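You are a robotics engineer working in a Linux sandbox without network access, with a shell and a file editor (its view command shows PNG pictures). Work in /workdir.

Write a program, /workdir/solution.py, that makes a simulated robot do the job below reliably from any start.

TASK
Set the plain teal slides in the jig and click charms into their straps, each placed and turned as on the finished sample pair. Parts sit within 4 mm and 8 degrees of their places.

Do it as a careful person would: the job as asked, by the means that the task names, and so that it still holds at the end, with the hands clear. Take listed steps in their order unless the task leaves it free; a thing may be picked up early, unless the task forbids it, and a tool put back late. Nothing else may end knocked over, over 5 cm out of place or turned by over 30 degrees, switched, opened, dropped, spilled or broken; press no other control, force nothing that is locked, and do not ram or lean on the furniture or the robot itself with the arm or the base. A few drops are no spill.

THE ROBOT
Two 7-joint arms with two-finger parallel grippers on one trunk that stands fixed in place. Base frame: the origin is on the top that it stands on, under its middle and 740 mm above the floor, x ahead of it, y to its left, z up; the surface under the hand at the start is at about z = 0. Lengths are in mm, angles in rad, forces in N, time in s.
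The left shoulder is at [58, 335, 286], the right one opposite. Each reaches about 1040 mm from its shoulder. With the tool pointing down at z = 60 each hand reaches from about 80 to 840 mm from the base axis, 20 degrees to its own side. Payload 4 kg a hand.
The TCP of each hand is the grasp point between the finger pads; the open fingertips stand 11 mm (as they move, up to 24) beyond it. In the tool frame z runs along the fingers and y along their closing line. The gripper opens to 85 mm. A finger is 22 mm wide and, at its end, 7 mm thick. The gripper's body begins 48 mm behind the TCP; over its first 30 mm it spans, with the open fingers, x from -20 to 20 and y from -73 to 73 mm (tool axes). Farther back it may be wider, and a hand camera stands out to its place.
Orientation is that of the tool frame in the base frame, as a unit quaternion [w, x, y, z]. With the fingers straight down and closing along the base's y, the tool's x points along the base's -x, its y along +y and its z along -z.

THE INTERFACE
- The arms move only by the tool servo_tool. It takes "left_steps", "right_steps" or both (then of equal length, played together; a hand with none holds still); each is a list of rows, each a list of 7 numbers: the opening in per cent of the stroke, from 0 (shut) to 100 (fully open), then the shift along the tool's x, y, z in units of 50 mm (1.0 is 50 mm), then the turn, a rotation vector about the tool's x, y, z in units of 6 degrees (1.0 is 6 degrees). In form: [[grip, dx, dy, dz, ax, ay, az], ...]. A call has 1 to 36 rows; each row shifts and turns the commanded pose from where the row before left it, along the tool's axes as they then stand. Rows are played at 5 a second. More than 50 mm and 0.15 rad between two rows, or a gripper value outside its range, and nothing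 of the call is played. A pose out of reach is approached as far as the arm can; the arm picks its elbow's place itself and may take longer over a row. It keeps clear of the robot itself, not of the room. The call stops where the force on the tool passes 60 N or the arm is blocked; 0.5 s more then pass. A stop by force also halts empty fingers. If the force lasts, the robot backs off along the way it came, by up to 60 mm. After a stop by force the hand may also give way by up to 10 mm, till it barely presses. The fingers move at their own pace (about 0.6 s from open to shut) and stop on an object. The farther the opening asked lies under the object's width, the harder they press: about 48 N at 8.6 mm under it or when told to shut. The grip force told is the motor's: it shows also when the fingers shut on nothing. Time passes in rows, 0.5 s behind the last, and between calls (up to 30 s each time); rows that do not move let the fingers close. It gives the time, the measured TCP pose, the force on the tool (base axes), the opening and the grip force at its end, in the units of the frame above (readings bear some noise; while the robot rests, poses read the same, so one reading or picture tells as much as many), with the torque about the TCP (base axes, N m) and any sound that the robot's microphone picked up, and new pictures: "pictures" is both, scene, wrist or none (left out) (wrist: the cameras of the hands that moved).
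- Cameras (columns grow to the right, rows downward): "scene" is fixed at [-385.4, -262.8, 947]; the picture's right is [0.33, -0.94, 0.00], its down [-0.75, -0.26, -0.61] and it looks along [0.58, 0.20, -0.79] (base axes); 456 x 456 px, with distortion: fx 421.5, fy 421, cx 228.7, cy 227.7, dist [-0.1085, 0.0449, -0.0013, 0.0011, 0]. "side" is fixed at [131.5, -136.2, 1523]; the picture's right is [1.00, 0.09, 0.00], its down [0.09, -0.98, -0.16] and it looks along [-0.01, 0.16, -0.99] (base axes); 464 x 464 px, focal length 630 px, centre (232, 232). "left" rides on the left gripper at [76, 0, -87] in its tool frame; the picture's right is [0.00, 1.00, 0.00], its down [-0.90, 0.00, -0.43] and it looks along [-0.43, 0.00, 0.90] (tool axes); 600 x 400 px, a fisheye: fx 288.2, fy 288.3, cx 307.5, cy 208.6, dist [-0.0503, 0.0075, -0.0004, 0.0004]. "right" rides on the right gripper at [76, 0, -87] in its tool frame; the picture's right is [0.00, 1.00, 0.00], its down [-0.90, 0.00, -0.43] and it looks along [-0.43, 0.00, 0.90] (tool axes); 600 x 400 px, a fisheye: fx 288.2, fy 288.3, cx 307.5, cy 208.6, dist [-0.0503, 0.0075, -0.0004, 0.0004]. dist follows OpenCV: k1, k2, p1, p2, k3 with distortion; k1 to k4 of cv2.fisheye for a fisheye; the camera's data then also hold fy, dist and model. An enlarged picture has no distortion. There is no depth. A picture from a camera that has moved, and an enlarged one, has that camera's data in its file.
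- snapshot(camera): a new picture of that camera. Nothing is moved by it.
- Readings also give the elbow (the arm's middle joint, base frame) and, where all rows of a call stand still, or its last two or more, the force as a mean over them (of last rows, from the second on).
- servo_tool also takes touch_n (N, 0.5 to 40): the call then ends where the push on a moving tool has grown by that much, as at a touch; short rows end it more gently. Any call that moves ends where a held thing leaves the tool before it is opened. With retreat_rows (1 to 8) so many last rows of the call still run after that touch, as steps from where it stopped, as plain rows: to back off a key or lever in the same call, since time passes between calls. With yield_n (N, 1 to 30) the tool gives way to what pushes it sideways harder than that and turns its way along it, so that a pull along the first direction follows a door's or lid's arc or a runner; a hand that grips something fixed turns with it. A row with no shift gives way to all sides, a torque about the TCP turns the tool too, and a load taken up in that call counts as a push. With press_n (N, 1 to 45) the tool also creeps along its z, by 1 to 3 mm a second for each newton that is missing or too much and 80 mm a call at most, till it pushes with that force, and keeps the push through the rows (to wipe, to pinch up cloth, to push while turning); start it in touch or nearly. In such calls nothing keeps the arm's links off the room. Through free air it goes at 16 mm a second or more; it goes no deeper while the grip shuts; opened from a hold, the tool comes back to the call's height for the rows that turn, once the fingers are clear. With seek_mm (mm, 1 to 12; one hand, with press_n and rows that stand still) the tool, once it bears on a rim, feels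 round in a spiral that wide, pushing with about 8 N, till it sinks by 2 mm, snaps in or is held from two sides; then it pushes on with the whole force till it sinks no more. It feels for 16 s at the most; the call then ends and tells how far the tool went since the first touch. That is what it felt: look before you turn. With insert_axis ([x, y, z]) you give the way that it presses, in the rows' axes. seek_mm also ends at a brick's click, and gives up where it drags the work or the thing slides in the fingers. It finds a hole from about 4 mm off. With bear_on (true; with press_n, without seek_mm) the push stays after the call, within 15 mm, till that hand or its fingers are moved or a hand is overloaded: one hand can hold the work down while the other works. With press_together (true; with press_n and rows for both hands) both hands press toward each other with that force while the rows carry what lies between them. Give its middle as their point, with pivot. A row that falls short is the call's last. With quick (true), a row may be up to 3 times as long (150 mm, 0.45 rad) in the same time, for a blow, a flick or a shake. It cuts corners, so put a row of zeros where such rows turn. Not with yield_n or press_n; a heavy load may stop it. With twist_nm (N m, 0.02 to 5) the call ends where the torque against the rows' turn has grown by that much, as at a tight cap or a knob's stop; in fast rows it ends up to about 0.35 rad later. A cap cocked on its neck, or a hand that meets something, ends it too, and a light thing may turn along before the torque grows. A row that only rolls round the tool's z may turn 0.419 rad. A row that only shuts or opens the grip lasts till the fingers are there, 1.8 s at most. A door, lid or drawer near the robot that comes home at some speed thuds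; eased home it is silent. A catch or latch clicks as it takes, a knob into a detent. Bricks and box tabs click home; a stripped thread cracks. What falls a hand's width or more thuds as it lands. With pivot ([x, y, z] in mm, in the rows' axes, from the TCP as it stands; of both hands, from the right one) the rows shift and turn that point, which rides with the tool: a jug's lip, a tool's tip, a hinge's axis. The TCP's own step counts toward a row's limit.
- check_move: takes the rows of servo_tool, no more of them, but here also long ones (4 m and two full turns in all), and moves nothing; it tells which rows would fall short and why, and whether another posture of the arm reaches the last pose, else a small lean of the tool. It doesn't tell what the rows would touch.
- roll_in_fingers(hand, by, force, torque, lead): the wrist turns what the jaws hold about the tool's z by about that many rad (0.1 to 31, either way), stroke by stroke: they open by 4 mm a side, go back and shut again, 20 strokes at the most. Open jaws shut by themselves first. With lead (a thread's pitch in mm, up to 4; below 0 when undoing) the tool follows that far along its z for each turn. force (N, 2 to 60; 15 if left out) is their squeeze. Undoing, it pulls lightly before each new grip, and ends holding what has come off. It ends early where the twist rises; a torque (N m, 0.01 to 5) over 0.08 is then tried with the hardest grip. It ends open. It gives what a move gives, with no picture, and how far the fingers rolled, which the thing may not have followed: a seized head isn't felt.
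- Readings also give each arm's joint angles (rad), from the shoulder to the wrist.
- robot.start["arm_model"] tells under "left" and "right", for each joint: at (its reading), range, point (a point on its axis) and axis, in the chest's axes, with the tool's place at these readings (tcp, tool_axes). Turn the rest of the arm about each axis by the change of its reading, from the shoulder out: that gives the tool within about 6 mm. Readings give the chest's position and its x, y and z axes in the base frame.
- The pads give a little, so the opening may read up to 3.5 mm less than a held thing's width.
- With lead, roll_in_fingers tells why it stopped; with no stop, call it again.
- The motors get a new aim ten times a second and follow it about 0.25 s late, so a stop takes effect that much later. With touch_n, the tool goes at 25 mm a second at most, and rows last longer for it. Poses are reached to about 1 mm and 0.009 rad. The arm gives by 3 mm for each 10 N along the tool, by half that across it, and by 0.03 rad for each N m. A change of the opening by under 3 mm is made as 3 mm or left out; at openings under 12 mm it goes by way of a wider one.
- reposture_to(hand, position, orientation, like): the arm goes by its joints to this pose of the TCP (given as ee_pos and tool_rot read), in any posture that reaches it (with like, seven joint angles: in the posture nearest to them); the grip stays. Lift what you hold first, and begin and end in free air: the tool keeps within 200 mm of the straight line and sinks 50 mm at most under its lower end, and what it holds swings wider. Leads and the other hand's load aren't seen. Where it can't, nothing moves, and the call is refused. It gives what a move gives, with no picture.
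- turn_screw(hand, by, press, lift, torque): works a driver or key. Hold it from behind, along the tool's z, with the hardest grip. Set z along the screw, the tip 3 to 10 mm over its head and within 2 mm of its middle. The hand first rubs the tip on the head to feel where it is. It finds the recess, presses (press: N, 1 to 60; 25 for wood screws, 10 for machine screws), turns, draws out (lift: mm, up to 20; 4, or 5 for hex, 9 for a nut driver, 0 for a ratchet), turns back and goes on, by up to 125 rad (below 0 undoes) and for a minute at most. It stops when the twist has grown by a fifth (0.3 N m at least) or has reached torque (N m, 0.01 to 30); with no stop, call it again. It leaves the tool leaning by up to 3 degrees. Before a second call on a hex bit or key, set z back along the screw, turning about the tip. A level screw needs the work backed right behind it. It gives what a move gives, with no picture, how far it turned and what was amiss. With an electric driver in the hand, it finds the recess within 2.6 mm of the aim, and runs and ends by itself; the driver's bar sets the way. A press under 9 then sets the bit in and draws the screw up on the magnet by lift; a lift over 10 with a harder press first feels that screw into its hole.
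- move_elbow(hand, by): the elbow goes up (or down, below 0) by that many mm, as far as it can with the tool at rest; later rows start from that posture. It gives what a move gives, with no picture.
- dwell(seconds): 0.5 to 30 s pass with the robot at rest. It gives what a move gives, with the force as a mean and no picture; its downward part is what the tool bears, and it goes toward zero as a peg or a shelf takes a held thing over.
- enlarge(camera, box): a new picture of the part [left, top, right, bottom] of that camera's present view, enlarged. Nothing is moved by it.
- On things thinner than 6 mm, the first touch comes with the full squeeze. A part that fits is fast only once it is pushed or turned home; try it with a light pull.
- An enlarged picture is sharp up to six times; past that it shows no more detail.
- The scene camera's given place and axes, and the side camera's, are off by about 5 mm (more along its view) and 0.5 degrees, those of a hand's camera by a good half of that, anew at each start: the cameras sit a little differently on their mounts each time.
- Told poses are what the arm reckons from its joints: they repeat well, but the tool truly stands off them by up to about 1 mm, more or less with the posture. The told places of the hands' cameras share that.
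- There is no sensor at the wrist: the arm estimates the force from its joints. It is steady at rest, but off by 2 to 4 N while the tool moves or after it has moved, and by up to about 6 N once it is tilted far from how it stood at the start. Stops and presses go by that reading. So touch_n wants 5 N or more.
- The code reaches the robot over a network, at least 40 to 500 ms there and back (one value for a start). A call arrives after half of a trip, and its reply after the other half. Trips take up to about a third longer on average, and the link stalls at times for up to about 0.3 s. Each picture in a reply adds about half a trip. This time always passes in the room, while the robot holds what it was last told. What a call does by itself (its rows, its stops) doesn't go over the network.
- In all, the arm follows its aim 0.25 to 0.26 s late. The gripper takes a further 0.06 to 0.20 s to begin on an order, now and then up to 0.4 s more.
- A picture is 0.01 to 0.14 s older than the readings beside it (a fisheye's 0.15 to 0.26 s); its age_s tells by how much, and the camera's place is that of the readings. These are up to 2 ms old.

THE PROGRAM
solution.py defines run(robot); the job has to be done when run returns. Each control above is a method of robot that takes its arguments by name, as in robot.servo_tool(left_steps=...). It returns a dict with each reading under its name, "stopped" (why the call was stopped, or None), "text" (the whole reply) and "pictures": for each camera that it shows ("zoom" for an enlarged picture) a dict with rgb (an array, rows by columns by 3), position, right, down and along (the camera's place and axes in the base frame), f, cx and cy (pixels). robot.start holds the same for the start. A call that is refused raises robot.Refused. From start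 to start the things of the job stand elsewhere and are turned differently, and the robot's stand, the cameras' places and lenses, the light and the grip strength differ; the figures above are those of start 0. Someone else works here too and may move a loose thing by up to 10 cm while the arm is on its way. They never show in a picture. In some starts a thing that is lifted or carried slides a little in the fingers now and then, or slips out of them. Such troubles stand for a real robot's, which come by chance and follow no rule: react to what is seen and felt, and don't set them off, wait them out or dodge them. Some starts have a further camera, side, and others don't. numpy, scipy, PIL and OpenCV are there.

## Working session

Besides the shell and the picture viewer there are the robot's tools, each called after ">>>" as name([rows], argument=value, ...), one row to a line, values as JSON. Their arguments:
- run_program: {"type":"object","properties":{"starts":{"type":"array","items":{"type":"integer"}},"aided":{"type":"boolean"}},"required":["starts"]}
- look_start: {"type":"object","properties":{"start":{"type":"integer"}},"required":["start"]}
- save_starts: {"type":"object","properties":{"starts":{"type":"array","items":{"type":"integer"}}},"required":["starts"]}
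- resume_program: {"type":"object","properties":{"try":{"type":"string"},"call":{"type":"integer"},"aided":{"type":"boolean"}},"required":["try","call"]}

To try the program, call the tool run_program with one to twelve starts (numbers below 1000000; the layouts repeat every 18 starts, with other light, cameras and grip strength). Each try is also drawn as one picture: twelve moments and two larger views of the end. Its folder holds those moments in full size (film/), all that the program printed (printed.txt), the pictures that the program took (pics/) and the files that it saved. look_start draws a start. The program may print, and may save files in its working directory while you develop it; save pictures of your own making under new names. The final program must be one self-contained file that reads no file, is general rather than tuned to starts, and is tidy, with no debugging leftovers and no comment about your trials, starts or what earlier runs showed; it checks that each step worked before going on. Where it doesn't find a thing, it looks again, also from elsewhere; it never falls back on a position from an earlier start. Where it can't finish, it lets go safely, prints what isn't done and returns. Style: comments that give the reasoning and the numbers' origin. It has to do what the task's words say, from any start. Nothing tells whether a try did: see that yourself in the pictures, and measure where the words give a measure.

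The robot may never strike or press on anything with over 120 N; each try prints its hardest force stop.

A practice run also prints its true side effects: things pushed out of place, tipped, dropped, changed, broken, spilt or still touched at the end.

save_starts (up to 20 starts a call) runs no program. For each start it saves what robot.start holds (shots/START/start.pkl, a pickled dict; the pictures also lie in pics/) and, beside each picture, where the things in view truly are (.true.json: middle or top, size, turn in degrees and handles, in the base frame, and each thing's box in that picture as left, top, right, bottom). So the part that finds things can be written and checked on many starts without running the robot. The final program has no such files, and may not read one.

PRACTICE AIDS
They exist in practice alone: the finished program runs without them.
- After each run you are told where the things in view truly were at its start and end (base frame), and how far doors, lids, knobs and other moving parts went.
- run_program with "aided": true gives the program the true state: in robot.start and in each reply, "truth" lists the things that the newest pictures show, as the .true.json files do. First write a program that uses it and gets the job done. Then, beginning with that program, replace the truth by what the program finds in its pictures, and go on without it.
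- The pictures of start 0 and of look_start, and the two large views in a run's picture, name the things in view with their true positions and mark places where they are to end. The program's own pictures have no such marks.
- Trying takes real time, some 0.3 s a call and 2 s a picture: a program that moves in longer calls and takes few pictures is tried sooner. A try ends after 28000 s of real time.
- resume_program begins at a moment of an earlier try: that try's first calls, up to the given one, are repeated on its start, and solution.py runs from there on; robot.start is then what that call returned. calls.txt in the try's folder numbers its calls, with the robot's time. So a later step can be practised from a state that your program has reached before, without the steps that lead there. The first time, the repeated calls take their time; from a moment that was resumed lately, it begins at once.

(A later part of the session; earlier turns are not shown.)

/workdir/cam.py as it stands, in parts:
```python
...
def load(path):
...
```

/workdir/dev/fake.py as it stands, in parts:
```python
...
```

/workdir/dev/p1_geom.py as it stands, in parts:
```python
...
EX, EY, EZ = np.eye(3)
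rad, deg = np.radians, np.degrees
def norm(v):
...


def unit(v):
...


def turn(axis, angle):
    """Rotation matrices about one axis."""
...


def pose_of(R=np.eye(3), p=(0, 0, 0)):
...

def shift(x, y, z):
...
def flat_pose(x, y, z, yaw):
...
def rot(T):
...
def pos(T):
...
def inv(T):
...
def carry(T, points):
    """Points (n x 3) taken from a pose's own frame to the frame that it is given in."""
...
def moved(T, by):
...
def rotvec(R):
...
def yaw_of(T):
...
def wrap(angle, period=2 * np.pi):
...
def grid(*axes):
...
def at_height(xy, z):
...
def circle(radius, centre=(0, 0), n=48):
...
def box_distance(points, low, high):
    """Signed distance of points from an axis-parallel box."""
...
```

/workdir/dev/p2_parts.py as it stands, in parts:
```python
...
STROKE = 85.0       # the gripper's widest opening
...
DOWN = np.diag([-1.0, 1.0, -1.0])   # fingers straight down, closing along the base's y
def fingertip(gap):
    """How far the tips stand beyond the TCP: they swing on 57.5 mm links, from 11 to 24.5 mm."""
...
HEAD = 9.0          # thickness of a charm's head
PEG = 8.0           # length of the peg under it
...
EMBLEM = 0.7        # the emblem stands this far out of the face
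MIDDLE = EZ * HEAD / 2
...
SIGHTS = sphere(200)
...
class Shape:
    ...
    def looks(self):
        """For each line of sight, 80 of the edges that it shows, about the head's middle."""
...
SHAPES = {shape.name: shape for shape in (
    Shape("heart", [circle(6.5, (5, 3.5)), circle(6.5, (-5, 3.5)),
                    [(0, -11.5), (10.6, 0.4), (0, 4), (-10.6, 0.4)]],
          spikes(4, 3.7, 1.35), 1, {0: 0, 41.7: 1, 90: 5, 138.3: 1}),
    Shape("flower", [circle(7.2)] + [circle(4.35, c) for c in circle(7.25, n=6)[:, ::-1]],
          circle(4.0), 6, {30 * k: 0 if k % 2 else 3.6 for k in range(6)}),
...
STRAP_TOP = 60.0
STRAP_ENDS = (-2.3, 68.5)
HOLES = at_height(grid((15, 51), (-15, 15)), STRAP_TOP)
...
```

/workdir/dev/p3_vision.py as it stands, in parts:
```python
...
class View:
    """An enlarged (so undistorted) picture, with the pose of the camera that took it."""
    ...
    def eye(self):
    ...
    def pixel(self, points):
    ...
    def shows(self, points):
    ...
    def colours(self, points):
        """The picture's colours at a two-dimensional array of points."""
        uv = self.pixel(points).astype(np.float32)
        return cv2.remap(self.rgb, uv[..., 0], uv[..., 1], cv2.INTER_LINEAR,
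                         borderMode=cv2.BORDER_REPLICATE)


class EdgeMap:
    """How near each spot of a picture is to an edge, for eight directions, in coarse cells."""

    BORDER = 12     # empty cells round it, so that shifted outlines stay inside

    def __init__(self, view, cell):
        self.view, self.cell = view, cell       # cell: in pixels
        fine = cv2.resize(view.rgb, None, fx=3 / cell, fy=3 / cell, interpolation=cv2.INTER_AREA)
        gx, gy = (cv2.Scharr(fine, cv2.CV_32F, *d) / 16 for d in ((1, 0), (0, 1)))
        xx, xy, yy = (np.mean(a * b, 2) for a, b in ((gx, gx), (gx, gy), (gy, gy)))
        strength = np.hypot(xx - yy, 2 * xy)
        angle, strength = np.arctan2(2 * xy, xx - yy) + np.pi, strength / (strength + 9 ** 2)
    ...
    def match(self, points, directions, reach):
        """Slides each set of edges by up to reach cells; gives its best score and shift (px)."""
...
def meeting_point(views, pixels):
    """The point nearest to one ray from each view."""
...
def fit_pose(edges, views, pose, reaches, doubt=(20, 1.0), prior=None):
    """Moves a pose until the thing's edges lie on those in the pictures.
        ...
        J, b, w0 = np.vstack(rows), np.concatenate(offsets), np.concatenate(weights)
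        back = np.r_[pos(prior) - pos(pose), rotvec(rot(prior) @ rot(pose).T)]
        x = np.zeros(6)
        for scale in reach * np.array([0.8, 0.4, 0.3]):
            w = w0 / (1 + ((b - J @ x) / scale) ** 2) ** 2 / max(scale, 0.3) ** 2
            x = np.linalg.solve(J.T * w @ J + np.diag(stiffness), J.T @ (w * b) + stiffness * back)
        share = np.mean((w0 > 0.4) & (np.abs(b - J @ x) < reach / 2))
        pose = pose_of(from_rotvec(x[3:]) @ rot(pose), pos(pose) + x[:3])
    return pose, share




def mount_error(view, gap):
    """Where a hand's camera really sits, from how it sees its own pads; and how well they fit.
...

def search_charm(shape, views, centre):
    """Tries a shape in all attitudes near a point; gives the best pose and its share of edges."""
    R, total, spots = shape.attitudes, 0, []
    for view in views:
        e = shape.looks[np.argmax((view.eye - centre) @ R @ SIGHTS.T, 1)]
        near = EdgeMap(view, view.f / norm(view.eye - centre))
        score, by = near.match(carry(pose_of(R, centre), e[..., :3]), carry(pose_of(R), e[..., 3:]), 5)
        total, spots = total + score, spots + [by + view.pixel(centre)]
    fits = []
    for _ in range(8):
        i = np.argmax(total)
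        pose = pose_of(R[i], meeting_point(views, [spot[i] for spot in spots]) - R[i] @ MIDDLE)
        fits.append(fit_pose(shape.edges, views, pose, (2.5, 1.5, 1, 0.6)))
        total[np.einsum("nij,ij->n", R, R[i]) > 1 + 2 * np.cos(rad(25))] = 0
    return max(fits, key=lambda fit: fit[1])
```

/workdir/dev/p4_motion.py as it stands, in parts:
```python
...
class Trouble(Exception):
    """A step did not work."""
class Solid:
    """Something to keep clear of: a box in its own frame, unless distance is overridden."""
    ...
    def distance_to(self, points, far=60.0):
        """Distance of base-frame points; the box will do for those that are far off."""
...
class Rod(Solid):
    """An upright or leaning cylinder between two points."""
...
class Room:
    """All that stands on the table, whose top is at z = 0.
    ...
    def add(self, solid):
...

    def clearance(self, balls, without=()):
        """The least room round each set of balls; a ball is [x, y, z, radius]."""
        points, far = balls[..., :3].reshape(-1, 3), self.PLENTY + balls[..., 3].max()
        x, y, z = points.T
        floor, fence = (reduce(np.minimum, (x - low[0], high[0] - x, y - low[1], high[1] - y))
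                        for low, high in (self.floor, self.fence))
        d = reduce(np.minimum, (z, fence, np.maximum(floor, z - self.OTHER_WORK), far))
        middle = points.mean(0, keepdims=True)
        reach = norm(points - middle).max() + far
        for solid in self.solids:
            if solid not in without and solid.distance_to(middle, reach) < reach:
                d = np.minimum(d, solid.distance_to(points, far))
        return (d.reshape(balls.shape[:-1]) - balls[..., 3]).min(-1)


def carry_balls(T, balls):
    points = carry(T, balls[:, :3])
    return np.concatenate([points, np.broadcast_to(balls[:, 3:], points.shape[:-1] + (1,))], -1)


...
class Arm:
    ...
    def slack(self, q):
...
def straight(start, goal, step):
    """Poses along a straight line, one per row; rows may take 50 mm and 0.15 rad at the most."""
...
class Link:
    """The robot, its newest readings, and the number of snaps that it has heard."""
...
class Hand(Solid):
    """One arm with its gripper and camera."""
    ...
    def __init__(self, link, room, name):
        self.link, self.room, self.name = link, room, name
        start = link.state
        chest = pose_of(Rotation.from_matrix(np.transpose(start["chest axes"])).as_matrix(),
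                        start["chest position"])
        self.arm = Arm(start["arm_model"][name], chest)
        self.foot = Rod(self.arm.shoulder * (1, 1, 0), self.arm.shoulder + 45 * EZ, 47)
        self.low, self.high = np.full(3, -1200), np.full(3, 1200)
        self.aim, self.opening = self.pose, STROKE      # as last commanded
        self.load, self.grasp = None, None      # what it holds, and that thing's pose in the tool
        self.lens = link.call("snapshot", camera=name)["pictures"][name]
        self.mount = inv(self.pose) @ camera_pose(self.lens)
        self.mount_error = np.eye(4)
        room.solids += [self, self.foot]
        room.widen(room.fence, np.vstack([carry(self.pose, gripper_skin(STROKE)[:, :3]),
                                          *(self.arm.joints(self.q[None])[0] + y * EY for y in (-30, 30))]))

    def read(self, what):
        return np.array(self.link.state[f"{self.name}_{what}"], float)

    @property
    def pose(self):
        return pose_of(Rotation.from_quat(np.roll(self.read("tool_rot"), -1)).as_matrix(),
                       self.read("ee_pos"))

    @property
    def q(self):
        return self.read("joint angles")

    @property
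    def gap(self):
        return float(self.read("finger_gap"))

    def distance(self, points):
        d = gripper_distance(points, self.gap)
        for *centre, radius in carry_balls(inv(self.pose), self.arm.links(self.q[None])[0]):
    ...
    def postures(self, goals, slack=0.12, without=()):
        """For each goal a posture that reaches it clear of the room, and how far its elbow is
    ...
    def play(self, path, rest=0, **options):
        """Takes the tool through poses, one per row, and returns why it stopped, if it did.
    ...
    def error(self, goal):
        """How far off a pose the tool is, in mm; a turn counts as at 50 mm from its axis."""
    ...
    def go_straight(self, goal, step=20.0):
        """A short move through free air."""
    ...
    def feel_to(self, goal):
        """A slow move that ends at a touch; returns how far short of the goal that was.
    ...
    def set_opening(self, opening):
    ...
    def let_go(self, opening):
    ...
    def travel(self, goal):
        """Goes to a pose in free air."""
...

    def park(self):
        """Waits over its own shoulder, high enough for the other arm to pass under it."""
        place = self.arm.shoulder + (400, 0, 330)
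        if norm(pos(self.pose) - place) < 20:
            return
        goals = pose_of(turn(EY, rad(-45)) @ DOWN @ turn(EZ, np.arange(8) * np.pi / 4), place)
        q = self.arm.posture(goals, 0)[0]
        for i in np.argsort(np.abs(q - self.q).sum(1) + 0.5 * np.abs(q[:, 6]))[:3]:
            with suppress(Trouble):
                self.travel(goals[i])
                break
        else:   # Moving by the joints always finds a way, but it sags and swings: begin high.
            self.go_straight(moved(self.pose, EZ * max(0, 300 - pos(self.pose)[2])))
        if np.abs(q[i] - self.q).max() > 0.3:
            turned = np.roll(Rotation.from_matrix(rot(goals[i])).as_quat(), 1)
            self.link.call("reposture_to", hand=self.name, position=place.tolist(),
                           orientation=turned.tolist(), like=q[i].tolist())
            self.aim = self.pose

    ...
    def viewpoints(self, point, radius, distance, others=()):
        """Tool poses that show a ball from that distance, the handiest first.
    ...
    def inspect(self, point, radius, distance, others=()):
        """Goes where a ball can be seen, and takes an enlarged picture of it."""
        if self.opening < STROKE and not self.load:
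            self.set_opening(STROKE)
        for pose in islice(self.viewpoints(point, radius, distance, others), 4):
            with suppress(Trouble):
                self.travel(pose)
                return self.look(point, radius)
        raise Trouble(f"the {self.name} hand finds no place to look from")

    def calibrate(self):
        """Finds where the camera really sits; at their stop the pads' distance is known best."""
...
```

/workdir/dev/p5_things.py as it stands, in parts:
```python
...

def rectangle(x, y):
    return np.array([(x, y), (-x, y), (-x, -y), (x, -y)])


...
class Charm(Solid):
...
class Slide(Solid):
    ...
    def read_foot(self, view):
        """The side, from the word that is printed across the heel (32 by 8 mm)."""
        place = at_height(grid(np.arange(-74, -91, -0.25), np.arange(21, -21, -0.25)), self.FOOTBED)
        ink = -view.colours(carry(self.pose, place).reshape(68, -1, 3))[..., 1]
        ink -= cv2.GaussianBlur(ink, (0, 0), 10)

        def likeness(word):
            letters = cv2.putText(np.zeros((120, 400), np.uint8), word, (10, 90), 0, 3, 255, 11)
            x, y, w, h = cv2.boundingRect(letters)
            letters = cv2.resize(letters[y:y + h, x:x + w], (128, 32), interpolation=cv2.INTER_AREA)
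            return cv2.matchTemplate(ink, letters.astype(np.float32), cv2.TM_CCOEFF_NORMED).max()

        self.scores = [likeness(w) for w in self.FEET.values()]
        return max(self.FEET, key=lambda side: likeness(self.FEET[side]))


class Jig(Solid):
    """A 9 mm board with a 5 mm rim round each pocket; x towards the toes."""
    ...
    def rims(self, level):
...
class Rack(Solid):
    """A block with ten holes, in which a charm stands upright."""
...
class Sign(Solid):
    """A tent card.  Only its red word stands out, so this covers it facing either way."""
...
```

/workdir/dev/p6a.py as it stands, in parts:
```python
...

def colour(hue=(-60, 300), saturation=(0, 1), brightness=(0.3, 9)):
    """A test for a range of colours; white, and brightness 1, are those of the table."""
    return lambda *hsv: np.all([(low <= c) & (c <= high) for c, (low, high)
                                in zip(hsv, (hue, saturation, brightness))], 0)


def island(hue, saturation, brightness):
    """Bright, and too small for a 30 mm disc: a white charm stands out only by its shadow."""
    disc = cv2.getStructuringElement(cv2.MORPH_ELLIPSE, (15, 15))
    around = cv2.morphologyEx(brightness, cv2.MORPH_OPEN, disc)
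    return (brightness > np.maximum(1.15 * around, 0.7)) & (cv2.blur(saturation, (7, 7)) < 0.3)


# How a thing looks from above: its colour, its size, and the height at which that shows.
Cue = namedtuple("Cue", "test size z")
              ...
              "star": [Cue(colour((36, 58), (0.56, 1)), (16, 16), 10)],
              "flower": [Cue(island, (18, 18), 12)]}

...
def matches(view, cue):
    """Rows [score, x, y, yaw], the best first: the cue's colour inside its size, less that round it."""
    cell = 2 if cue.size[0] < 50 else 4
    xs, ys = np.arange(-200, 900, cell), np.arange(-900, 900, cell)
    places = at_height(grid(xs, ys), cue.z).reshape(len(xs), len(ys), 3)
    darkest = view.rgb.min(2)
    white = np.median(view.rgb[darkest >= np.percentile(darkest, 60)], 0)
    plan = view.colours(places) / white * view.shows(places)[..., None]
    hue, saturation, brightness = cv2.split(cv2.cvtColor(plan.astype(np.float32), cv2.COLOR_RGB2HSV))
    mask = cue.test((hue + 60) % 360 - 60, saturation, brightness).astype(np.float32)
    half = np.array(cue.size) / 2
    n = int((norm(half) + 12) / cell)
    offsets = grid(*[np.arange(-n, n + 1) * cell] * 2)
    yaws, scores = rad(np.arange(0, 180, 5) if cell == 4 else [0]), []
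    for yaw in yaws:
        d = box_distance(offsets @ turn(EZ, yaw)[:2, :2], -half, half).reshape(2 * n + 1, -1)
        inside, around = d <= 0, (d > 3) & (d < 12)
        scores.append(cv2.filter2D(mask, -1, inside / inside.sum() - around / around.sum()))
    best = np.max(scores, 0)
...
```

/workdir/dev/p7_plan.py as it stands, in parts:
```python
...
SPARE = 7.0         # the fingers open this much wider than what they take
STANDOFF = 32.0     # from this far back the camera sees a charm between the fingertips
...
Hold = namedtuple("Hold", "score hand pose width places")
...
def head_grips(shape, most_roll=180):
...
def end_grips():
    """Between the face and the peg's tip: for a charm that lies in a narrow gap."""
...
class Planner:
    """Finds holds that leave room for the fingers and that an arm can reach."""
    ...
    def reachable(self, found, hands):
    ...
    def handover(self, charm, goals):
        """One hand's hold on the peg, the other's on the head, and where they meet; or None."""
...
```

View /tmp/a.png

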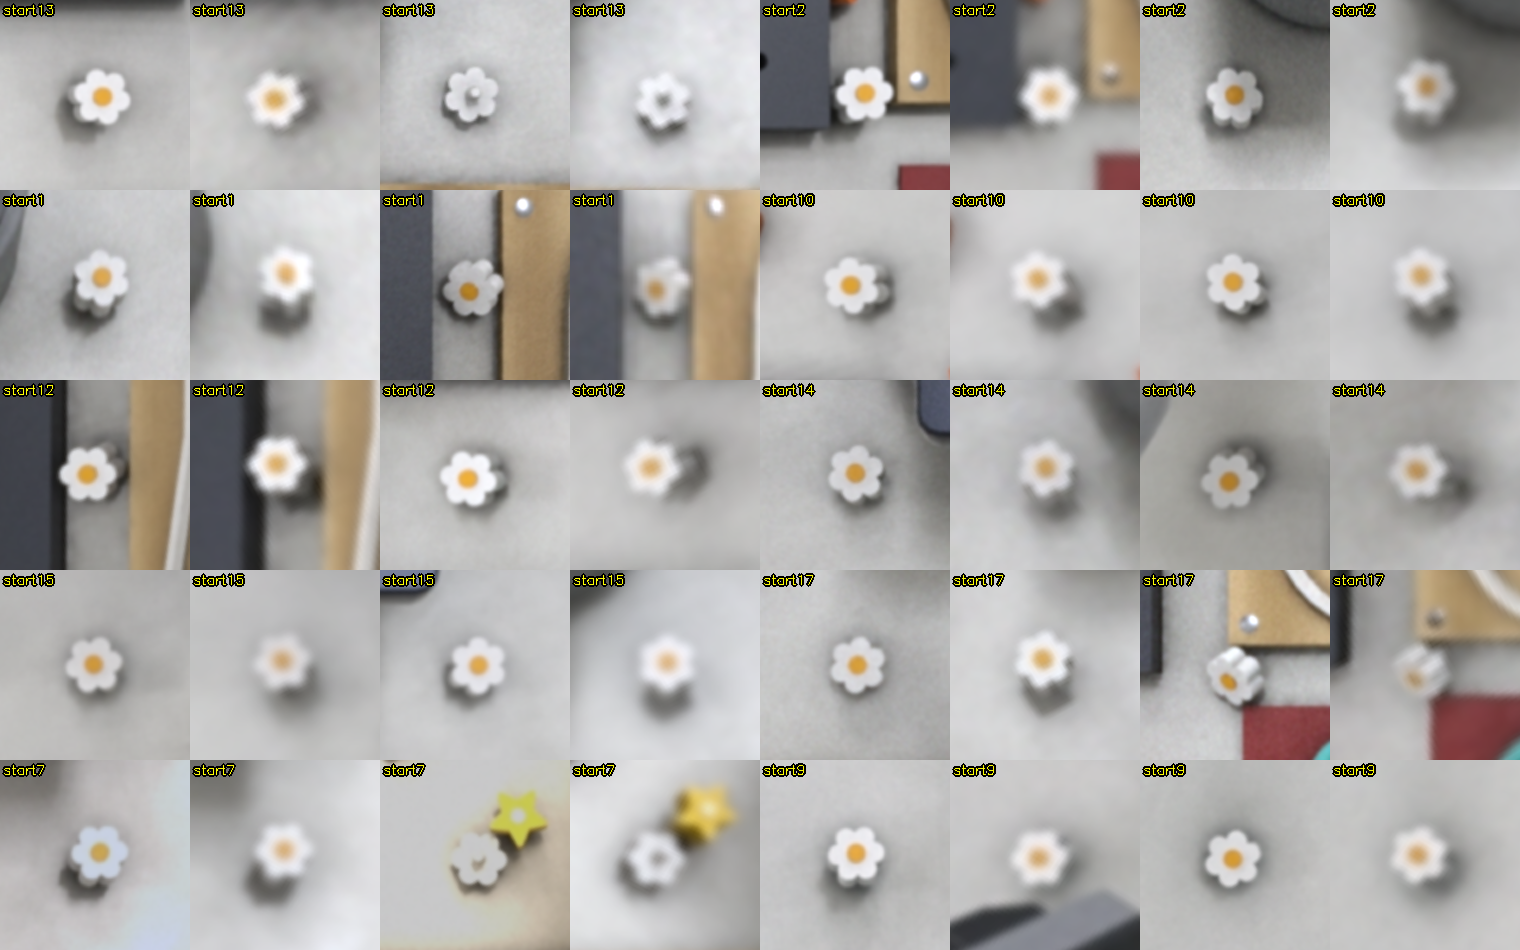

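```bash
cd /workdir && python - <<'E'
s=open('dev/p6a.py').read()
a=s.index('def island'); b=s.index('# How a thing looks')
s=s[:a]+'''def flower_disc(hue, saturation, brightness):
    """Orange, with white round it."""
    orange = colour((25, 46), (0.45, 1), (0.5, 9))(hue, saturation, brightness)
    return orange & (cv2.medianBlur((255 * saturation).astype(np.uint8), 9) < 64)


def flower_back(hue, saturation, brightness):
    """White, with shadow all round: face down, a flower has just the table's colour."""
    inside, darkest = cv2.blur(brightness, (7, 7)), cv2.erode(brightness, np.ones((3, 3)))
    around = [np.roll(darkest, by, (0, 1)) for by in np.round(circle(12 / FINE, n=12)).astype(int)]
    return (np.sort(around, 0)[-2] < 0.92 * inside) & (inside > 0.6) & (cv2.blur(saturation, (7, 7)) < 0.2)


'''+s[b:]
s=s.replace('"flower": [Cue(island, (18, 18), 12)]}','"flower": [Cue(flower_disc, (6, 6), 16), Cue(flower_back, (6, 6), 9)]}')
s=s.replace('def colour(','FINE, COARSE = 2, 4     # mm a cell, on the maps for charms and for larger things\n\n\ndef colour(')
s=s.replace('cell = 2 if cue.size[0] < 50 else 4','cell = FINE if cue.size[0] < 50 else COARSE').replace('if cell == 4','if cell == COARSE')
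s=s.replace('''    darkest = view.rgb.min(2)
    white = np.median(view.rgb[darkest >= np.percentile(darkest, 60)], 0)
''','''    sound = view.rgb[view.rgb.max(2) < 250]     # burnt-out spots have lost their colour
    white = np.median(sound[sound.min(1) >= np.percentile(sound.min(1), 60)], 0)
''')
open('dev/p6a.py','w').write(s)
E
python /tmp/t2.py > /tmp/o.txt; grep -E "start|flower" /tmp/o.txt;  grep -E "tile (star)" /tmp/o.txt
```

```text
006_start13
   over flower 0 0.44FL3
   over flower 1 1.00FL7 0.64(-36,-97) 0.60(86,-95) 0.47(100,-87) 0.44(112,65)
   tile flower 0 1.00FL1 0.65(-28,-465) 0.53st9 0.52st9 0.44(36,-505)
   tile flower 1 1.00FL5 1.00FL3 0.84(64,-103) 0.66(-24,-469)
006_start2
   over flower 0 0.22FL4
   over flower 1 1.00FL4 1.00FL4 0.71(104,-21) 0.62(106,79) 0.44(20,105)
   tile flower 0 1.00FL0 0.89FL2 0.44(-30,-489) 0.44(-30,-459) 0.44(8,-527)
   tile flower 1 1.00FL6 1.00FL4 1.00(-18,-141) 0.89(128,117) 0.88(114,39)
007_start1
   over flower 0 0.33FL5
   over flower 1 1.00FL8 1.00FL4 0.80(112,61) 0.76(112,-41) 0.75(-112,77)
   tile flower 0 0.89FL3 0.78FL2 0.67(26,-445) 0.44(76,-535) 0.31st11
   tile flower 1 1.00FL2 1.00FL4 0.84(112,67) 0.79(-72,-17) 0.67(52,1)
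007_start10
   over flower 0 0.33FL2 0.22FL2
   over flower 1 1.00FL8 1.00FL7 0.81(104,-81) 0.63(82,-95) 0.54(110,65)
   tile flower 0 1.00FL2 1.00FL1 0.62st9 0.56(46,-449) 0.56(122,-497)
   tile flower 1 1.00FL2 1.00FL3 0.95(98,-87) 0.65(68,89) 0.53(112,-41)
007_start12
   over flower 0 0.44FL5 0.22(114,-481) 0.22st8
   over flower 1 1.00FL7 1.00FL10 0.85(106,-77) 0.85(102,21) 0.75(4,5)
   tile flower 0 1.00FL0 0.89FL1 0.43st9 0.33(4,-453) 0.33(48,-537)
   tile flower 1 1.00FL2 1.00FL4 1.00(2,-137) 0.95(100,-87) 0.67(-148,-253)
007_start14
   over flower 0 0.33FL2 0.22FL2
   over flower 1 1.00FL8 1.00FL5 0.81(110,-71) 0.73(110,-33) 0.65(94,13)
   tile flower 0 0.89FL2 0.89FL1 0.32st11 0.30st9 0.22(12,-453)
   tile flower 1 1.00FL1 0.99(144,-203) 0.96(106,-81) 0.88fi15 0.73(64,-101)
007_start15
   over flower 0 0.22st10
   over flower 1 1.00FL4 1.00FL5 0.76(108,-75) 0.56(110,-31) 0.52(94,-91)
   tile flower 0 1.00FL0 0.89FL0 0.55(-40,-477) 0.54(-38,-461) 0.52st11
   tile flower 1 1.00FL2 1.00FL2 0.75(72,-99) 0.53(-12,9) 0.44(-96,87)
007_start17
   over flower 0 0.44FL2
   over flower 1 1.00FL6 0.89FL3 0.73(84,-95) 0.73(112,-71) 0.63(110,69)
   tile flower 0 0.89(44,-449) 0.89FL9 0.89FL2 0.78(124,-497) 0.67(18,-447)
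   tile flower 1 1.00FL0 0.99FL3 0.85(82,-3) 0.78(108,-77) 0.76(108,25)
007_start7
   over flower 0 0.22st14
   over flower 1 1.00FL3 1.00FL2 0.80(104,81) 0.69(-116,65) 0.58(-94,89)
   tile flower 0 0.67FL1 0.67(60,-485) 0.44fi7 0.33(62,-447) 0.32(-16,-503)
   tile flower 1 1.00FL4 0.96(110,-29) 0.93(78,-269) 0.92(40,-147) 0.86(-112,63)
007_start9
   over flower 0 0.22FL3
   over flower 1 1.00FL5 1.00FL5 0.81(98,-15) 0.78(108,73) 0.71(112,-45)
   tile flower 0 1.00FL2 0.89FL2 0.78(-14,-459) 0.56(-42,-497) 0.56(20,-451)
   tile flower 1 1.00FL2 1.00FL2 0.65(14,-461) 0.44(-90,-13) 0.41(62,105)
   tile star 0 0.78ST2 0.66ST1
   tile star 0 0.73ST1 0.51ST2
   tile star 0 0.70ST1 0.65ST2
   tile star 0 0.92ST5 0.69ST1
   tile star 0 0.63ST2 0.52ST2
   tile star 0 0.78ST1 0.77ST4
   tile star 0 0.57ST1 0.57ST1
   tile star 0 0.87ST3 0.62ST1
   tile star 0 0.63ST1
   tile star 0 0.72ST2 0.57ST1
```

```bash
cd /workdir && rm dev/p6a.py && python - <<'E'
import re
s=open('dev/p3_vision.py').read()
s=s.replace('''                         borderMode=cv2.BORDER_REPLICATE)
''','''                         borderMode=cv2.BORDER_REPLICATE)

    @cached_property
    def white(self):
        """The table's colour; in a wide view, that is most of what is light."""
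        sound = self.rgb[self.rgb.max(2) < 250]     # burnt-out spots have lost their colour
        return np.median(sound[sound.min(1) >= np.percentile(sound.min(1), 60)], 0)

    def hsv(self, points):
        """Hue (-60 to 300 degrees), saturation and brightness, measured against the table."""
        rgb = self.colours(points) / self.white * self.shows(points)[..., None]
        hue, saturation, brightness = cv2.split(cv2.cvtColor(rgb.astype(np.float32), cv2.COLOR_RGB2HSV))
        return (hue + 60) % 360 - 60, saturation, brightness
''')
s=s.replace("    return pose, share\n\n\n\n\ndef mount_error","    return pose, share\n\n\ndef mount_error")
a=s.index('def search_charm')
s=s[:a]+'''def search_flat(edges, view, centre):
    """Tries a thing that stands on the table at all turns near a point; gives the likeliest fits."""
    yaws = rad(np.arange(0, 360, 3))
    poses = flat_pose(*centre[:2], 0, yaws)
    e, distance = edges(view, poses[0]), norm(view.eye - centre)
    near = EdgeMap(view, 3 * view.f / distance)
    score, by = near.match(carry(poses, e[:, :3]), carry(pose_of(rot(poses)), e[:, 3:]), 8)
    fits = []
    for _ in range(4):
        i = np.argmax(score)
        ray = view.ray(view.pixel(centre) + by[i])
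        pose = moved(poses[i], view.eye + ray * (centre - view.eye)[2] / ray[2] - centre)
        fits.append(fit_pose(edges, [view], pose, (6, 4, 2.5, 1.5, 1.5), ((20, 20, 0.3), (0.002, 0.002, 0.2))))
        score[np.abs(wrap(yaws - yaws[i])) < rad(12)] = 0
    return sorted(fits, key=lambda fit: -fit[1])


def search_charm(shape, views, centre, upright=False):
    """Tries a shape in all attitudes near a point; gives the best pose and its share of edges."""
    R, total, spots = shape.attitudes, 0, []
    if upright:
        R = turn(EZ, rad(np.arange(0, 360, 10)))
    for view in views:
        e = shape.looks[np.argmax((view.eye - centre) @ R @ SIGHTS.T, 1)]
        near = EdgeMap(view, view.f / norm(view.eye - centre))
        score, by = near.match(carry(pose_of(R, centre), e[..., :3]), carry(pose_of(R), e[..., 3:]), 8)
        total, spots = total + score, spots + [by + view.pixel(centre)]
    fits = []
    for _ in range(2 if upright else 8):
        i = np.argmax(total)
        pose = pose_of(R[i], meeting_point(views, [spot[i] for spot in spots]) - R[i] @ MIDDLE)
        fits.append(fit_pose(shape.edges, views, pose, (2.5, 1.5, 1, 0.6)))
        total[np.einsum("nij,ij->n", R, R[i]) > 1 + 2 * np.cos(rad(25))] = 0
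    return max(fits, key=lambda fit: fit[1])
'''
open('dev/p3_vision.py','w').write(s)

s=open('dev/p5_things.py').read()
s=s.replace('''        """The side, from the word that is printed across the heel (32 by 8 mm)."""''','''        """The side, from the word printed across the heel (32 by 8 mm); None if there is none."""''')
s=s.replace('''        self.scores = [likeness(w) for w in self.FEET.values()]
        return max(self.FEET, key=lambda side: likeness(self.FEET[side]))
''','''        # The right word gives about 0.8, the other one less than 0.3.
        return next((side for side, word in self.FEET.items() if likeness(word) > 0.55), None)
''')
open('dev/p5_things.py','w').write(s)

s=open('dev/p4_motion.py').read()
a=s.index('    def clearance(self, balls, without=()):'); b=s.index('def carry_balls')
s=s[:a]+'''    def distance(self, points, without=(), far=PLENTY):
        """Distance of points from the nearest solid."""
        flat = points.reshape(-1, 3)
        d, middle = np.full(len(flat), far), flat.mean(0, keepdims=True)
        reach = norm(flat - middle).max() + far
        for solid in self.solids:
            if solid not in without and solid.distance_to(middle, reach) < reach:
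                d = np.minimum(d, solid.distance_to(flat, far))
        return d.reshape(points.shape[:-1])

    def clearance(self, balls, without=()):
        """The least room round each set of balls; a ball is [x, y, z, radius]."""
        x, y, z, radius = np.moveaxis(balls, -1, 0)
        floor, fence = (reduce(np.minimum, (x - low[0], high[0] - x, y - low[1], high[1] - y))
                        for low, high in (self.floor, self.fence))
        solids = self.distance(balls[..., :3], without, self.PLENTY + radius.max())
        return (reduce(np.minimum, (z, fence, np.maximum(floor, z - self.OTHER_WORK), solids)) - radius).min(-1)


'''+s[b:]
s=s.replace('''        for pose in islice(self.viewpoints(point, radius, distance, others), 4):
            with suppress(Trouble):
                self.travel(pose)
                return self.look(point, radius)
''','''        for farther in (1, 1.35):
            for pose in islice(self.viewpoints(point, radius, distance * farther, others), 3):
                with suppress(Trouble):
                    self.travel(pose)
                    return self.look(point, radius)
''')
open('dev/p4_motion.py','w').write(s)
E
cat > dev/p6_survey.py <<'E'


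# ---------------------------------------------------------------------------------------------
# Finding things.  Colour and size suggest a place; a close look then has to confirm it.
# ---------------------------------------------------------------------------------------------

FINE, COARSE = 2, 4     # mm a cell, on the maps for charms and for larger things


def colour(hue=(-60, 300), saturation=(0, 1), brightness=(0.3, 9)):
    """A test for a range of colours, as View.hsv gives them."""
    return lambda *hsv: np.all([(low <= c) & (c <= high) for c, (low, high)
                                in zip(hsv, (hue, saturation, brightness))], 0)


def white_in_shadow(hue, saturation, brightness):
    """A flower has just the table's colour, but there is shadow all round it."""
    inside, darkest = cv2.blur(brightness, (7, 7)), cv2.erode(brightness, np.ones((3, 3)))
    around = [np.roll(darkest, by, (0, 1)) for by in np.round(circle(12 / FINE, n=12)).astype(int)]
    return (np.sort(around, 0)[-2] < 0.92 * inside) & (inside > 0.6) & (cv2.blur(saturation, (7, 7)) < 0.25)


# How a thing looks from above: the colour, size and height of what stands out, the score that
# it usually gets, and how far that part is at least from any other thing.
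Cue = namedtuple("Cue", "name test size z usual room")
CUES = {cue.name: cue for cue in (
    Cue("jig", colour((25, 46), (0.22, 0.56)), (244, 240), Jig.TOP, 0.75, 40),
    Cue("rack", colour(saturation=(0, 0.3), brightness=(0.22, 0.6)), (256, 110), Rack.TOP, 0.9, 40),
    Cue("slide", colour((150, 200), (0.28, 1)), (216, 84), 30, 0.65, 25),
    Cue("sign", colour((-25, 15), (0.15, 1), (0.4, 9)), (124, 24), 68, 0.58, 40),
    Cue("heart", colour((-12, 9), (0.58, 1), (0.42, 9)), (16, 16), 10, 0.55, 3),
    Cue("flower", white_in_shadow, (10, 10), 12, 1.0, 3),
    Cue("star", colour((36, 60), (0.56, 1)), (16, 16), 10, 0.4, 3),
    Cue("fish", colour((10, 29), (0.58, 1)), (14, 14), 10, 0.7, 3))}


@lru_cache(maxsize=None)
def matches(view, cue):
    """Rows [x, y, z, yaw, score], the best first.

    The score is the share of the cue's colour inside its size, less the share round it.
    """
    cell = FINE if cue.name in SHAPES else COARSE
    xs, ys = np.arange(-200, 900, cell), np.arange(-900, 900, cell)
    places = at_height(grid(xs, ys), cue.z)
    mask = cue.test(*view.hsv(places.reshape(len(xs), -1, 3))).astype(np.float32)
    half = np.array(cue.size) / 2
    n = int((norm(half) + 12) / cell)
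    offsets = grid(*[np.arange(-n, n + 1) * cell] * 2)
    yaws, scores = rad(np.arange(0, 180, 6) if cell == COARSE else [0]), []
    for yaw in yaws:
        d = box_distance(offsets @ turn(EZ, yaw)[:2, :2], -half, half).reshape(2 * n + 1, -1)
        inside, around = d <= 0, (d > 3) & (d < 12)
        scores.append(cv2.filter2D(mask, -1, inside / inside.sum() - around / around.sum()).ravel())
    rows = np.column_stack([places, yaws[np.argmax(scores, 0)], np.max(scores, 0) / cue.usual])
    rows = rows[rows[:, 4] > 0.25]
    return rows[np.argsort(-rows[:, 4])[:3000]]


class Survey:
    """Looks for things with the hand cameras, and enters them in the room."""

    # Looks that together cover what the hands can reach; each shows 400 mm of the table.
    TILES = at_height(grid((110, 400, 690), np.arange(-600, 601, 300)), 0)

    def __init__(self, room, hands):
        self.room, self.hands = room, hands
        self.bases = []     # things that a charm may lie on
        self.start_afresh()

    def start_afresh(self):
        """Once a thing has moved, the old pictures mislead."""
        self.views, self.refuted, self.tiles = [], [], {}
        matches.cache_clear()

    def make_way(self, hand):
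        for other in self.hands:
            if other is not hand and not other.load:
                other.park()

    def look(self, point, radius, distance, count=1, others=()):
        """Pictures of a ball from as many directions, by the hand that has it easier."""
        def effort(hand):
            return abs(norm((point - hand.arm.shoulder)[:2]) - 400) + 120 * hand.parked

        for hand in sorted(self.hands, key=effort):
            with suppress(Trouble):
                self.make_way(hand)
                views = []
                for _ in range(count):
                    views.append(hand.inspect(point, radius, distance, [*others, *views]))
                return views
        raise Trouble("neither hand can look at a place")

    def scan(self, point, radius, distance, others=()):
        """A wide look that is kept for the search."""
        self.views += self.look(point, radius, distance, others=others)
        return self.views[-1]

    def suggest(self, cue, least, near, reach):
        """The best match that no known thing explains, as a point and a yaw; or None."""
        best, score = None, least
        ignored = [*self.hands, *(self.bases if cue.name in SHAPES else ())]
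        for view in self.views:
            rows = matches(view, cue)
            rows = rows[(rows[:, 4] > score) & (norm(rows[:, :2] - near[:2]) < reach)]
            for refuted, point in self.refuted:
                if refuted is cue:
                    rows = rows[norm(rows[:, :2] - point[:2]) > max(12, cue.size[0] / 2)]
            if not len(rows):
                continue
            sight = view.eye - rows[:, :3]
            rays = rows[:, None, :3] + (sight / sight[:, 2:])[:, None] * np.arange(90, -1, -5)[:, None]
            free = np.flatnonzero(self.room.distance(rays, ignored).min(1) > cue.room)
            if len(free):
                ray, (yaw, score) = rays[free[0]], rows[free[0], 3:]
                lands = [np.argmax(d < 8) for d in (base.distance_to(ray) for base in self.bases) if d.min() < 1]
                best = ray[min(lands, default=-1)], yaw
        return best

    def find(self, name, confirm, near):
        """Looks about until confirm(point, yaw) accepts a suggestion, and returns what that gives.

        Each further tile makes it less choosy.  The second round looks from other directions.
        """
        cue, order = CUES[name], np.argsort(norm(self.TILES - near))
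        for step, tile in enumerate([*order, *order]):
            while spot := self.suggest(cue, max(0.3, 0.75 - 0.08 * step), near, 480 + 30 * step):
                self.refuted.append((cue, spot[0]))
                with suppress(Trouble):
                    return confirm(*spot)
            if step == len(order):
                self.refuted = []
            taken = self.tiles.setdefault(tile, [])
            if len(taken) <= step // len(order):
                with suppress(Trouble):
                    taken.append(self.scan(self.TILES[tile], 200, 450, taken))
        raise Trouble(f"no {name} is to be seen")

    def fit_flat(self, name, edges, point):
        """A close look at a large thing, and the poses in which it may stand there."""
        cue, radius = CUES[name], norm(np.array(CUES[name].size)) / 2 + 25
        view = self.scan(point, radius, 2.2 * radius)
        rows = matches(view, cue)
        rows = rows[(norm(rows[:, :2] - point[:2]) < cue.size[0] / 2)
                    & (self.room.distance(rows[:, :3], self.hands) > cue.room)] if len(rows) else rows
        if not len(rows):
            raise Trouble(f"no {name} there")
        return view, search_flat(edges, view, rows[0, :3])

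    def jig_at(self, point, _):
        """Other work has a jig too, but this one's rims are white."""
        jig = Jig(np.eye(4))
        view, ((jig.pose, share), *_) = self.fit_flat("jig", jig.edges, point)
        _, saturation, brightness = view.hsv(carry(jig.pose, np.array(jig.rims(-jig.RIM_WIDTH / 2))))
        if share < 0.5 or np.median(saturation) > 0.25 or np.median(brightness) < 0.55:
            raise Trouble("not the jig")
        self.bases.append(jig)
        return self.room.add(jig)

    def rack_at(self, point, _):
        rack = Rack(np.eye(4))
        view, ((rack.pose, share), *_) = self.fit_flat("rack", rack.edges, point)
        if share < 0.45:
            raise Trouble("not the rack")
        heads = carry(rack.pose, rack.HOLES + HEAD * EZ)[:, None] + at_height(circle(6), 0)
        _, saturation, brightness = view.hsv(heads)
        rack.taken = np.mean((saturation > 0.35) | (brightness > 0.75), 1) > 0.4
        self.bases.append(rack)
        return self.room.add(rack)

    def slide_at(self, point, _):
        """A slide is known by the word on its heel; a finished one has charms over its holes."""
        view, fits = self.fit_flat("slide", Slide(np.eye(4)).edges, point)
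        for pose, _ in fits:
            if side := Slide(pose).read_foot(view):
                slide = Slide(pose, side)
                heads = carry(pose, HOLES + HEAD * EZ)[:, None] + at_height(circle(6), 0)
                slide.finished = np.mean(CUES["slide"].test(*view.hsv(heads))) < 0.4
                return self.room.add(slide)
        raise Trouble("not a slide")

    def sign_at(self, point, yaw):
        return self.room.add(Sign(flat_pose(*point[:2], 0, yaw)))

    def identify(self, views, point, likely, upright=False):
        """The charm that two close views show at a point."""
        fits = []
        for shape in sorted(SHAPES.values(), key=lambda shape: shape.name != likely):
            pose, share = search_charm(shape, views, point, upright)
            fits.append((share, Charm(shape, pose)))
            if share > 0.75:    # another shape's outline fits by half at the most
                break
        share, charm = max(fits, key=lambda fit: fit[0])
        note("identify", point, [(c.name, round(s, 2)) for s, c in fits], pos(charm.pose), charm.pose[:3, 2])
        if share < 0.4 or self.room.distance(carry(charm.pose, MIDDLE[None]), self.hands) < 0:
            raise Trouble("no new charm there")
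        return self.room.add(charm)

    def charm_at(self, point, likely):
        return self.identify(self.look(point, 30, 195, 2), point, likely)

    def look_at_strap(self, slide):
        return self.look(carry(slide.pose, HOLES).mean(0), 46, 200, 2)

    def read_sample(self, sample):
        """For each hole: the charm's shape, and its pose on the slide."""
        views, pattern = self.look_at_strap(sample), []
        for hole, point in zip(HOLES, carry(sample.pose, HOLES + MIDDLE + MAT * EZ)):
            charm = self.identify(views, point, None, upright=True)
            pattern.append((charm.shape, flat_pose(*hole, yaw_of(inv(sample.pose) @ charm.pose))))
        return pattern
E
cat > dev/p8_job.py <<'E'


# ---------------------------------------------------------------------------------------------
# The job
# ---------------------------------------------------------------------------------------------

class Socket:
    """A hole in a plain slide, with the charm that the sample has there."""

    def __init__(self, job, side, shape, place):
        self.job, self.side, self.shape, self.clicked = job, side, shape, None
        self.places = place @ flat_pose(0, 0, 0, np.arange(shape.symmetry) * 2 * np.pi / shape.symmetry)
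        self.name = f"the {shape.name} charm on the {Slide.FEET[side].lower()} slide"

    @property
    def slide(self):
        return self.job.slides[self.side]

    @property
    def goals(self):
        return self.slide.pose @ self.places

    def offset(self, charm):
        """How far a charm is from its place here, in mm and in degrees."""
        off = inv(self.goals) @ charm.pose
        return norm(pos(off[0])), deg(norm(rotvec(rot(off))).min())


class Job:
    ATTEMPTS = 6
    PROUD = 1.2     # a peg drops into the strap until the head is this far above it

    def __init__(self, robot):
        self.link, self.room = Link(robot), Room()
        self.hands = [Hand(self.link, self.room, name) for name in ("left", "right")]
        self.survey, self.planner = Survey(self.room, self.hands), Planner(self.room, self.hands)
        self.jig = self.rack = None
        self.slides, self.samples, self.seated = {}, {}, set()      # by side
        self.charms, self.sockets = [], []
        self.subject = None     # the thing that is being handled
        self.last_seen = None   # where a thing was that has to be looked for again

    # ---- knowing where things are

    def look_round(self):
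        survey = self.survey
        for hand in self.hands:
            hand.park()
        for hand in self.hands:
            hand.calibrate()
        ahead = np.array([330.0, 0, 0])
        survey.scan(ahead, 400, 480)
        self.jig = survey.find("jig", survey.jig_at, ahead)
        middle = pos(self.jig.pose)
        while len(self.slides) + len(self.samples) < 4:
            self.find_slide(middle)
        with suppress(Trouble):     # the job can be done without these two
            self.rack = survey.find("rack", survey.rack_at, middle)
        with suppress(Trouble):
            survey.find("sign", survey.sign_at, pos(self.samples[-1].pose))
        for side, sample in self.samples.items():
            self.sockets += [Socket(self, side, *item) for item in survey.read_sample(sample)]
            self.room.add(Solid(sample.pose, (-120, -64, 0), (120, 64, MAT)))
        # Wide shapes go in first, while the fingers have room on the strap.
        self.sockets.sort(key=lambda socket: list(SHAPES).index(socket.shape.name))
        for shape in SHAPES.values():
            with suppress(Trouble):
                self.find_charms(shape, pos((self.rack or self.jig).pose))
        if self.rack:
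            for hole in carry(self.rack.pose, Rack.HOLES[self.rack.taken]):
                if self.room.distance(hole[None] + MIDDLE, (self.rack,)) > 0:
                    self.room.add(Rod(hole, hole + (HEAD + 1) * EZ, 15))    # a charm for other work

    def find_slide(self, near):
        slide = self.survey.find("slide", self.survey.slide_at, near)
        (self.samples if slide.finished else self.slides)[slide.side] = slide
        note("slide", slide.side, slide.finished, pos(slide.pose), deg(yaw_of(slide.pose)))

    def find_charms(self, shape, near):
        """Finds as many of a shape as the sample asks for."""
        while sum(c.shape is shape for c in self.charms) < sum(s.shape is shape for s in self.sockets):
            self.charms.append(self.survey.find(shape.name, lambda point, _: self.survey.charm_at(point, shape.name), near))

    def forget(self, thing):
        """A thing that slipped, toppled or was moved has to be found anew."""
        self.last_seen, self.subject = pos(thing.pose) * (1, 1, 0), None
        self.room.solids.remove(thing)
        if thing in self.charms:
            self.charms.remove(thing)
        else:
            del self.slides[thing.side]

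    def look_again(self):
        """Looks round where the lost thing was, farther than the 100 mm that it may have been moved."""
        near = pos(self.jig.pose) if self.last_seen is None else self.last_seen
        self.survey.start_afresh()
        with suppress(Trouble):
            self.survey.scan(near, 170, 380)
        return near

    def refit(self, hand, thing, centre, radius, doubt, reaches=(3, 2, 1.2, 0.7, 0.6)):
        """Corrects a thing's pose by a picture from where the hand is; False if it isn't there."""
        view = hand.look(centre, radius)

        def edges(_, pose):
            e = thing.edges(view, pose)
            points = carry(pose, e[:, :3])
            sight = points[:, None] + unit(view.eye - points)[:, None] * np.arange(1.5, 80, 2.5)[:, None]
            return e[view.shows(points) & (self.room.distance(sight, (thing,), 5.0).min(1) > 0.4)]

        if len(edges(view, thing.pose)) < 20:     # hidden: what was known has to do
            note("refit", thing, "hidden")
            return True
        pose, share = fit_pose(edges, [view], thing.pose, reaches, doubt)
        # One picture tells distance poorly, to about 1.5 mm: trust only what goes beyond that.
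        ray = unit(centre - view.eye)
        pose = moved(pose, -ray * np.clip(0.7 * ray @ (pos(pose) - pos(thing.pose)), -1.5, 1.5))
        note("refit", thing, pos(pose) - pos(thing.pose), deg(rotvec(rot(pose) @ rot(thing.pose).T)), round(share, 2), len(edges(view, pose)))
        keep(view, edges(view, pose), pose)
        if share < 0.35:
            return False
        thing.pose = pose
        if hand.load is thing:
            hand.grasp = inv(hand.pose) @ pose
        return True

    def confirm(self, hand, thing):
        """Makes sure that a charm or a slide is where it is thought to be, and how exactly."""
        if thing in self.charms:
            there = self.refit(hand, thing, carry(thing.pose, MIDDLE[None])[0], 24, (2, 0.3))
        else:
            there = self.refit(hand, thing, carry(thing.pose, HOLES).mean(0), 50, (4, 0.05), (6, 4, 2.5, 1.5, 1))
        if not there:
            raise Trouble(f"the {thing.name} is not where it was")

    # ---- handling

    def take(self, hold, thing, squeeze=0.0):
        hand, self.subject = hold.hand, thing
        note("take", thing, hand.name, round(hold.score, 2), "lean", deg(np.arccos(-(thing.pose @ hold.pose)[2, 2])).round(), "width", round(hold.width, 1))
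        self.survey.make_way(hand)
        hand.set_opening(hold.width + SPARE)
        hand.travel(thing.pose @ hold.pose @ shift(0, 0, -STANDOFF))
        self.confirm(hand, thing)
        goal = thing.pose @ hold.pose
        hand.go_straight(goal @ shift(0, 0, -16))
        if (short := hand.feel_to(goal)) > 2.5:
            raise Trouble(f"the fingers met something {short:.1f} mm short of the {thing.name}")
        hand.set_opening(squeeze)
        note("shut", short, hand.gap)
        if not squeeze and abs(hand.gap - hold.width) > 3.5:
            raise Trouble(f"the fingers shut to {hand.gap:.1f} mm on the {thing.name}")
        hand.load, hand.grasp, hand.width = thing, inv(hand.pose) @ thing.pose, hold.width

    def pick_up(self, hold, thing, squeeze=0.0):
        self.take(hold, thing, squeeze)
        hold.hand.go_straight(moved(hold.hand.pose, 28 * EZ), step=10)

    def release(self, hand):
        hand.let_go(hand.width + SPARE)
        hand.go_straight(hand.pose @ shift(0, 0, -STANDOFF), step=12)

    def seat(self, side):
        """Sets a slide in its pocket.  It is taken by the strap's two edges, which leaves the
        fingers clear of the rim and of the other slide."""
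        while side not in self.slides:
            self.find_slide(self.look_again())
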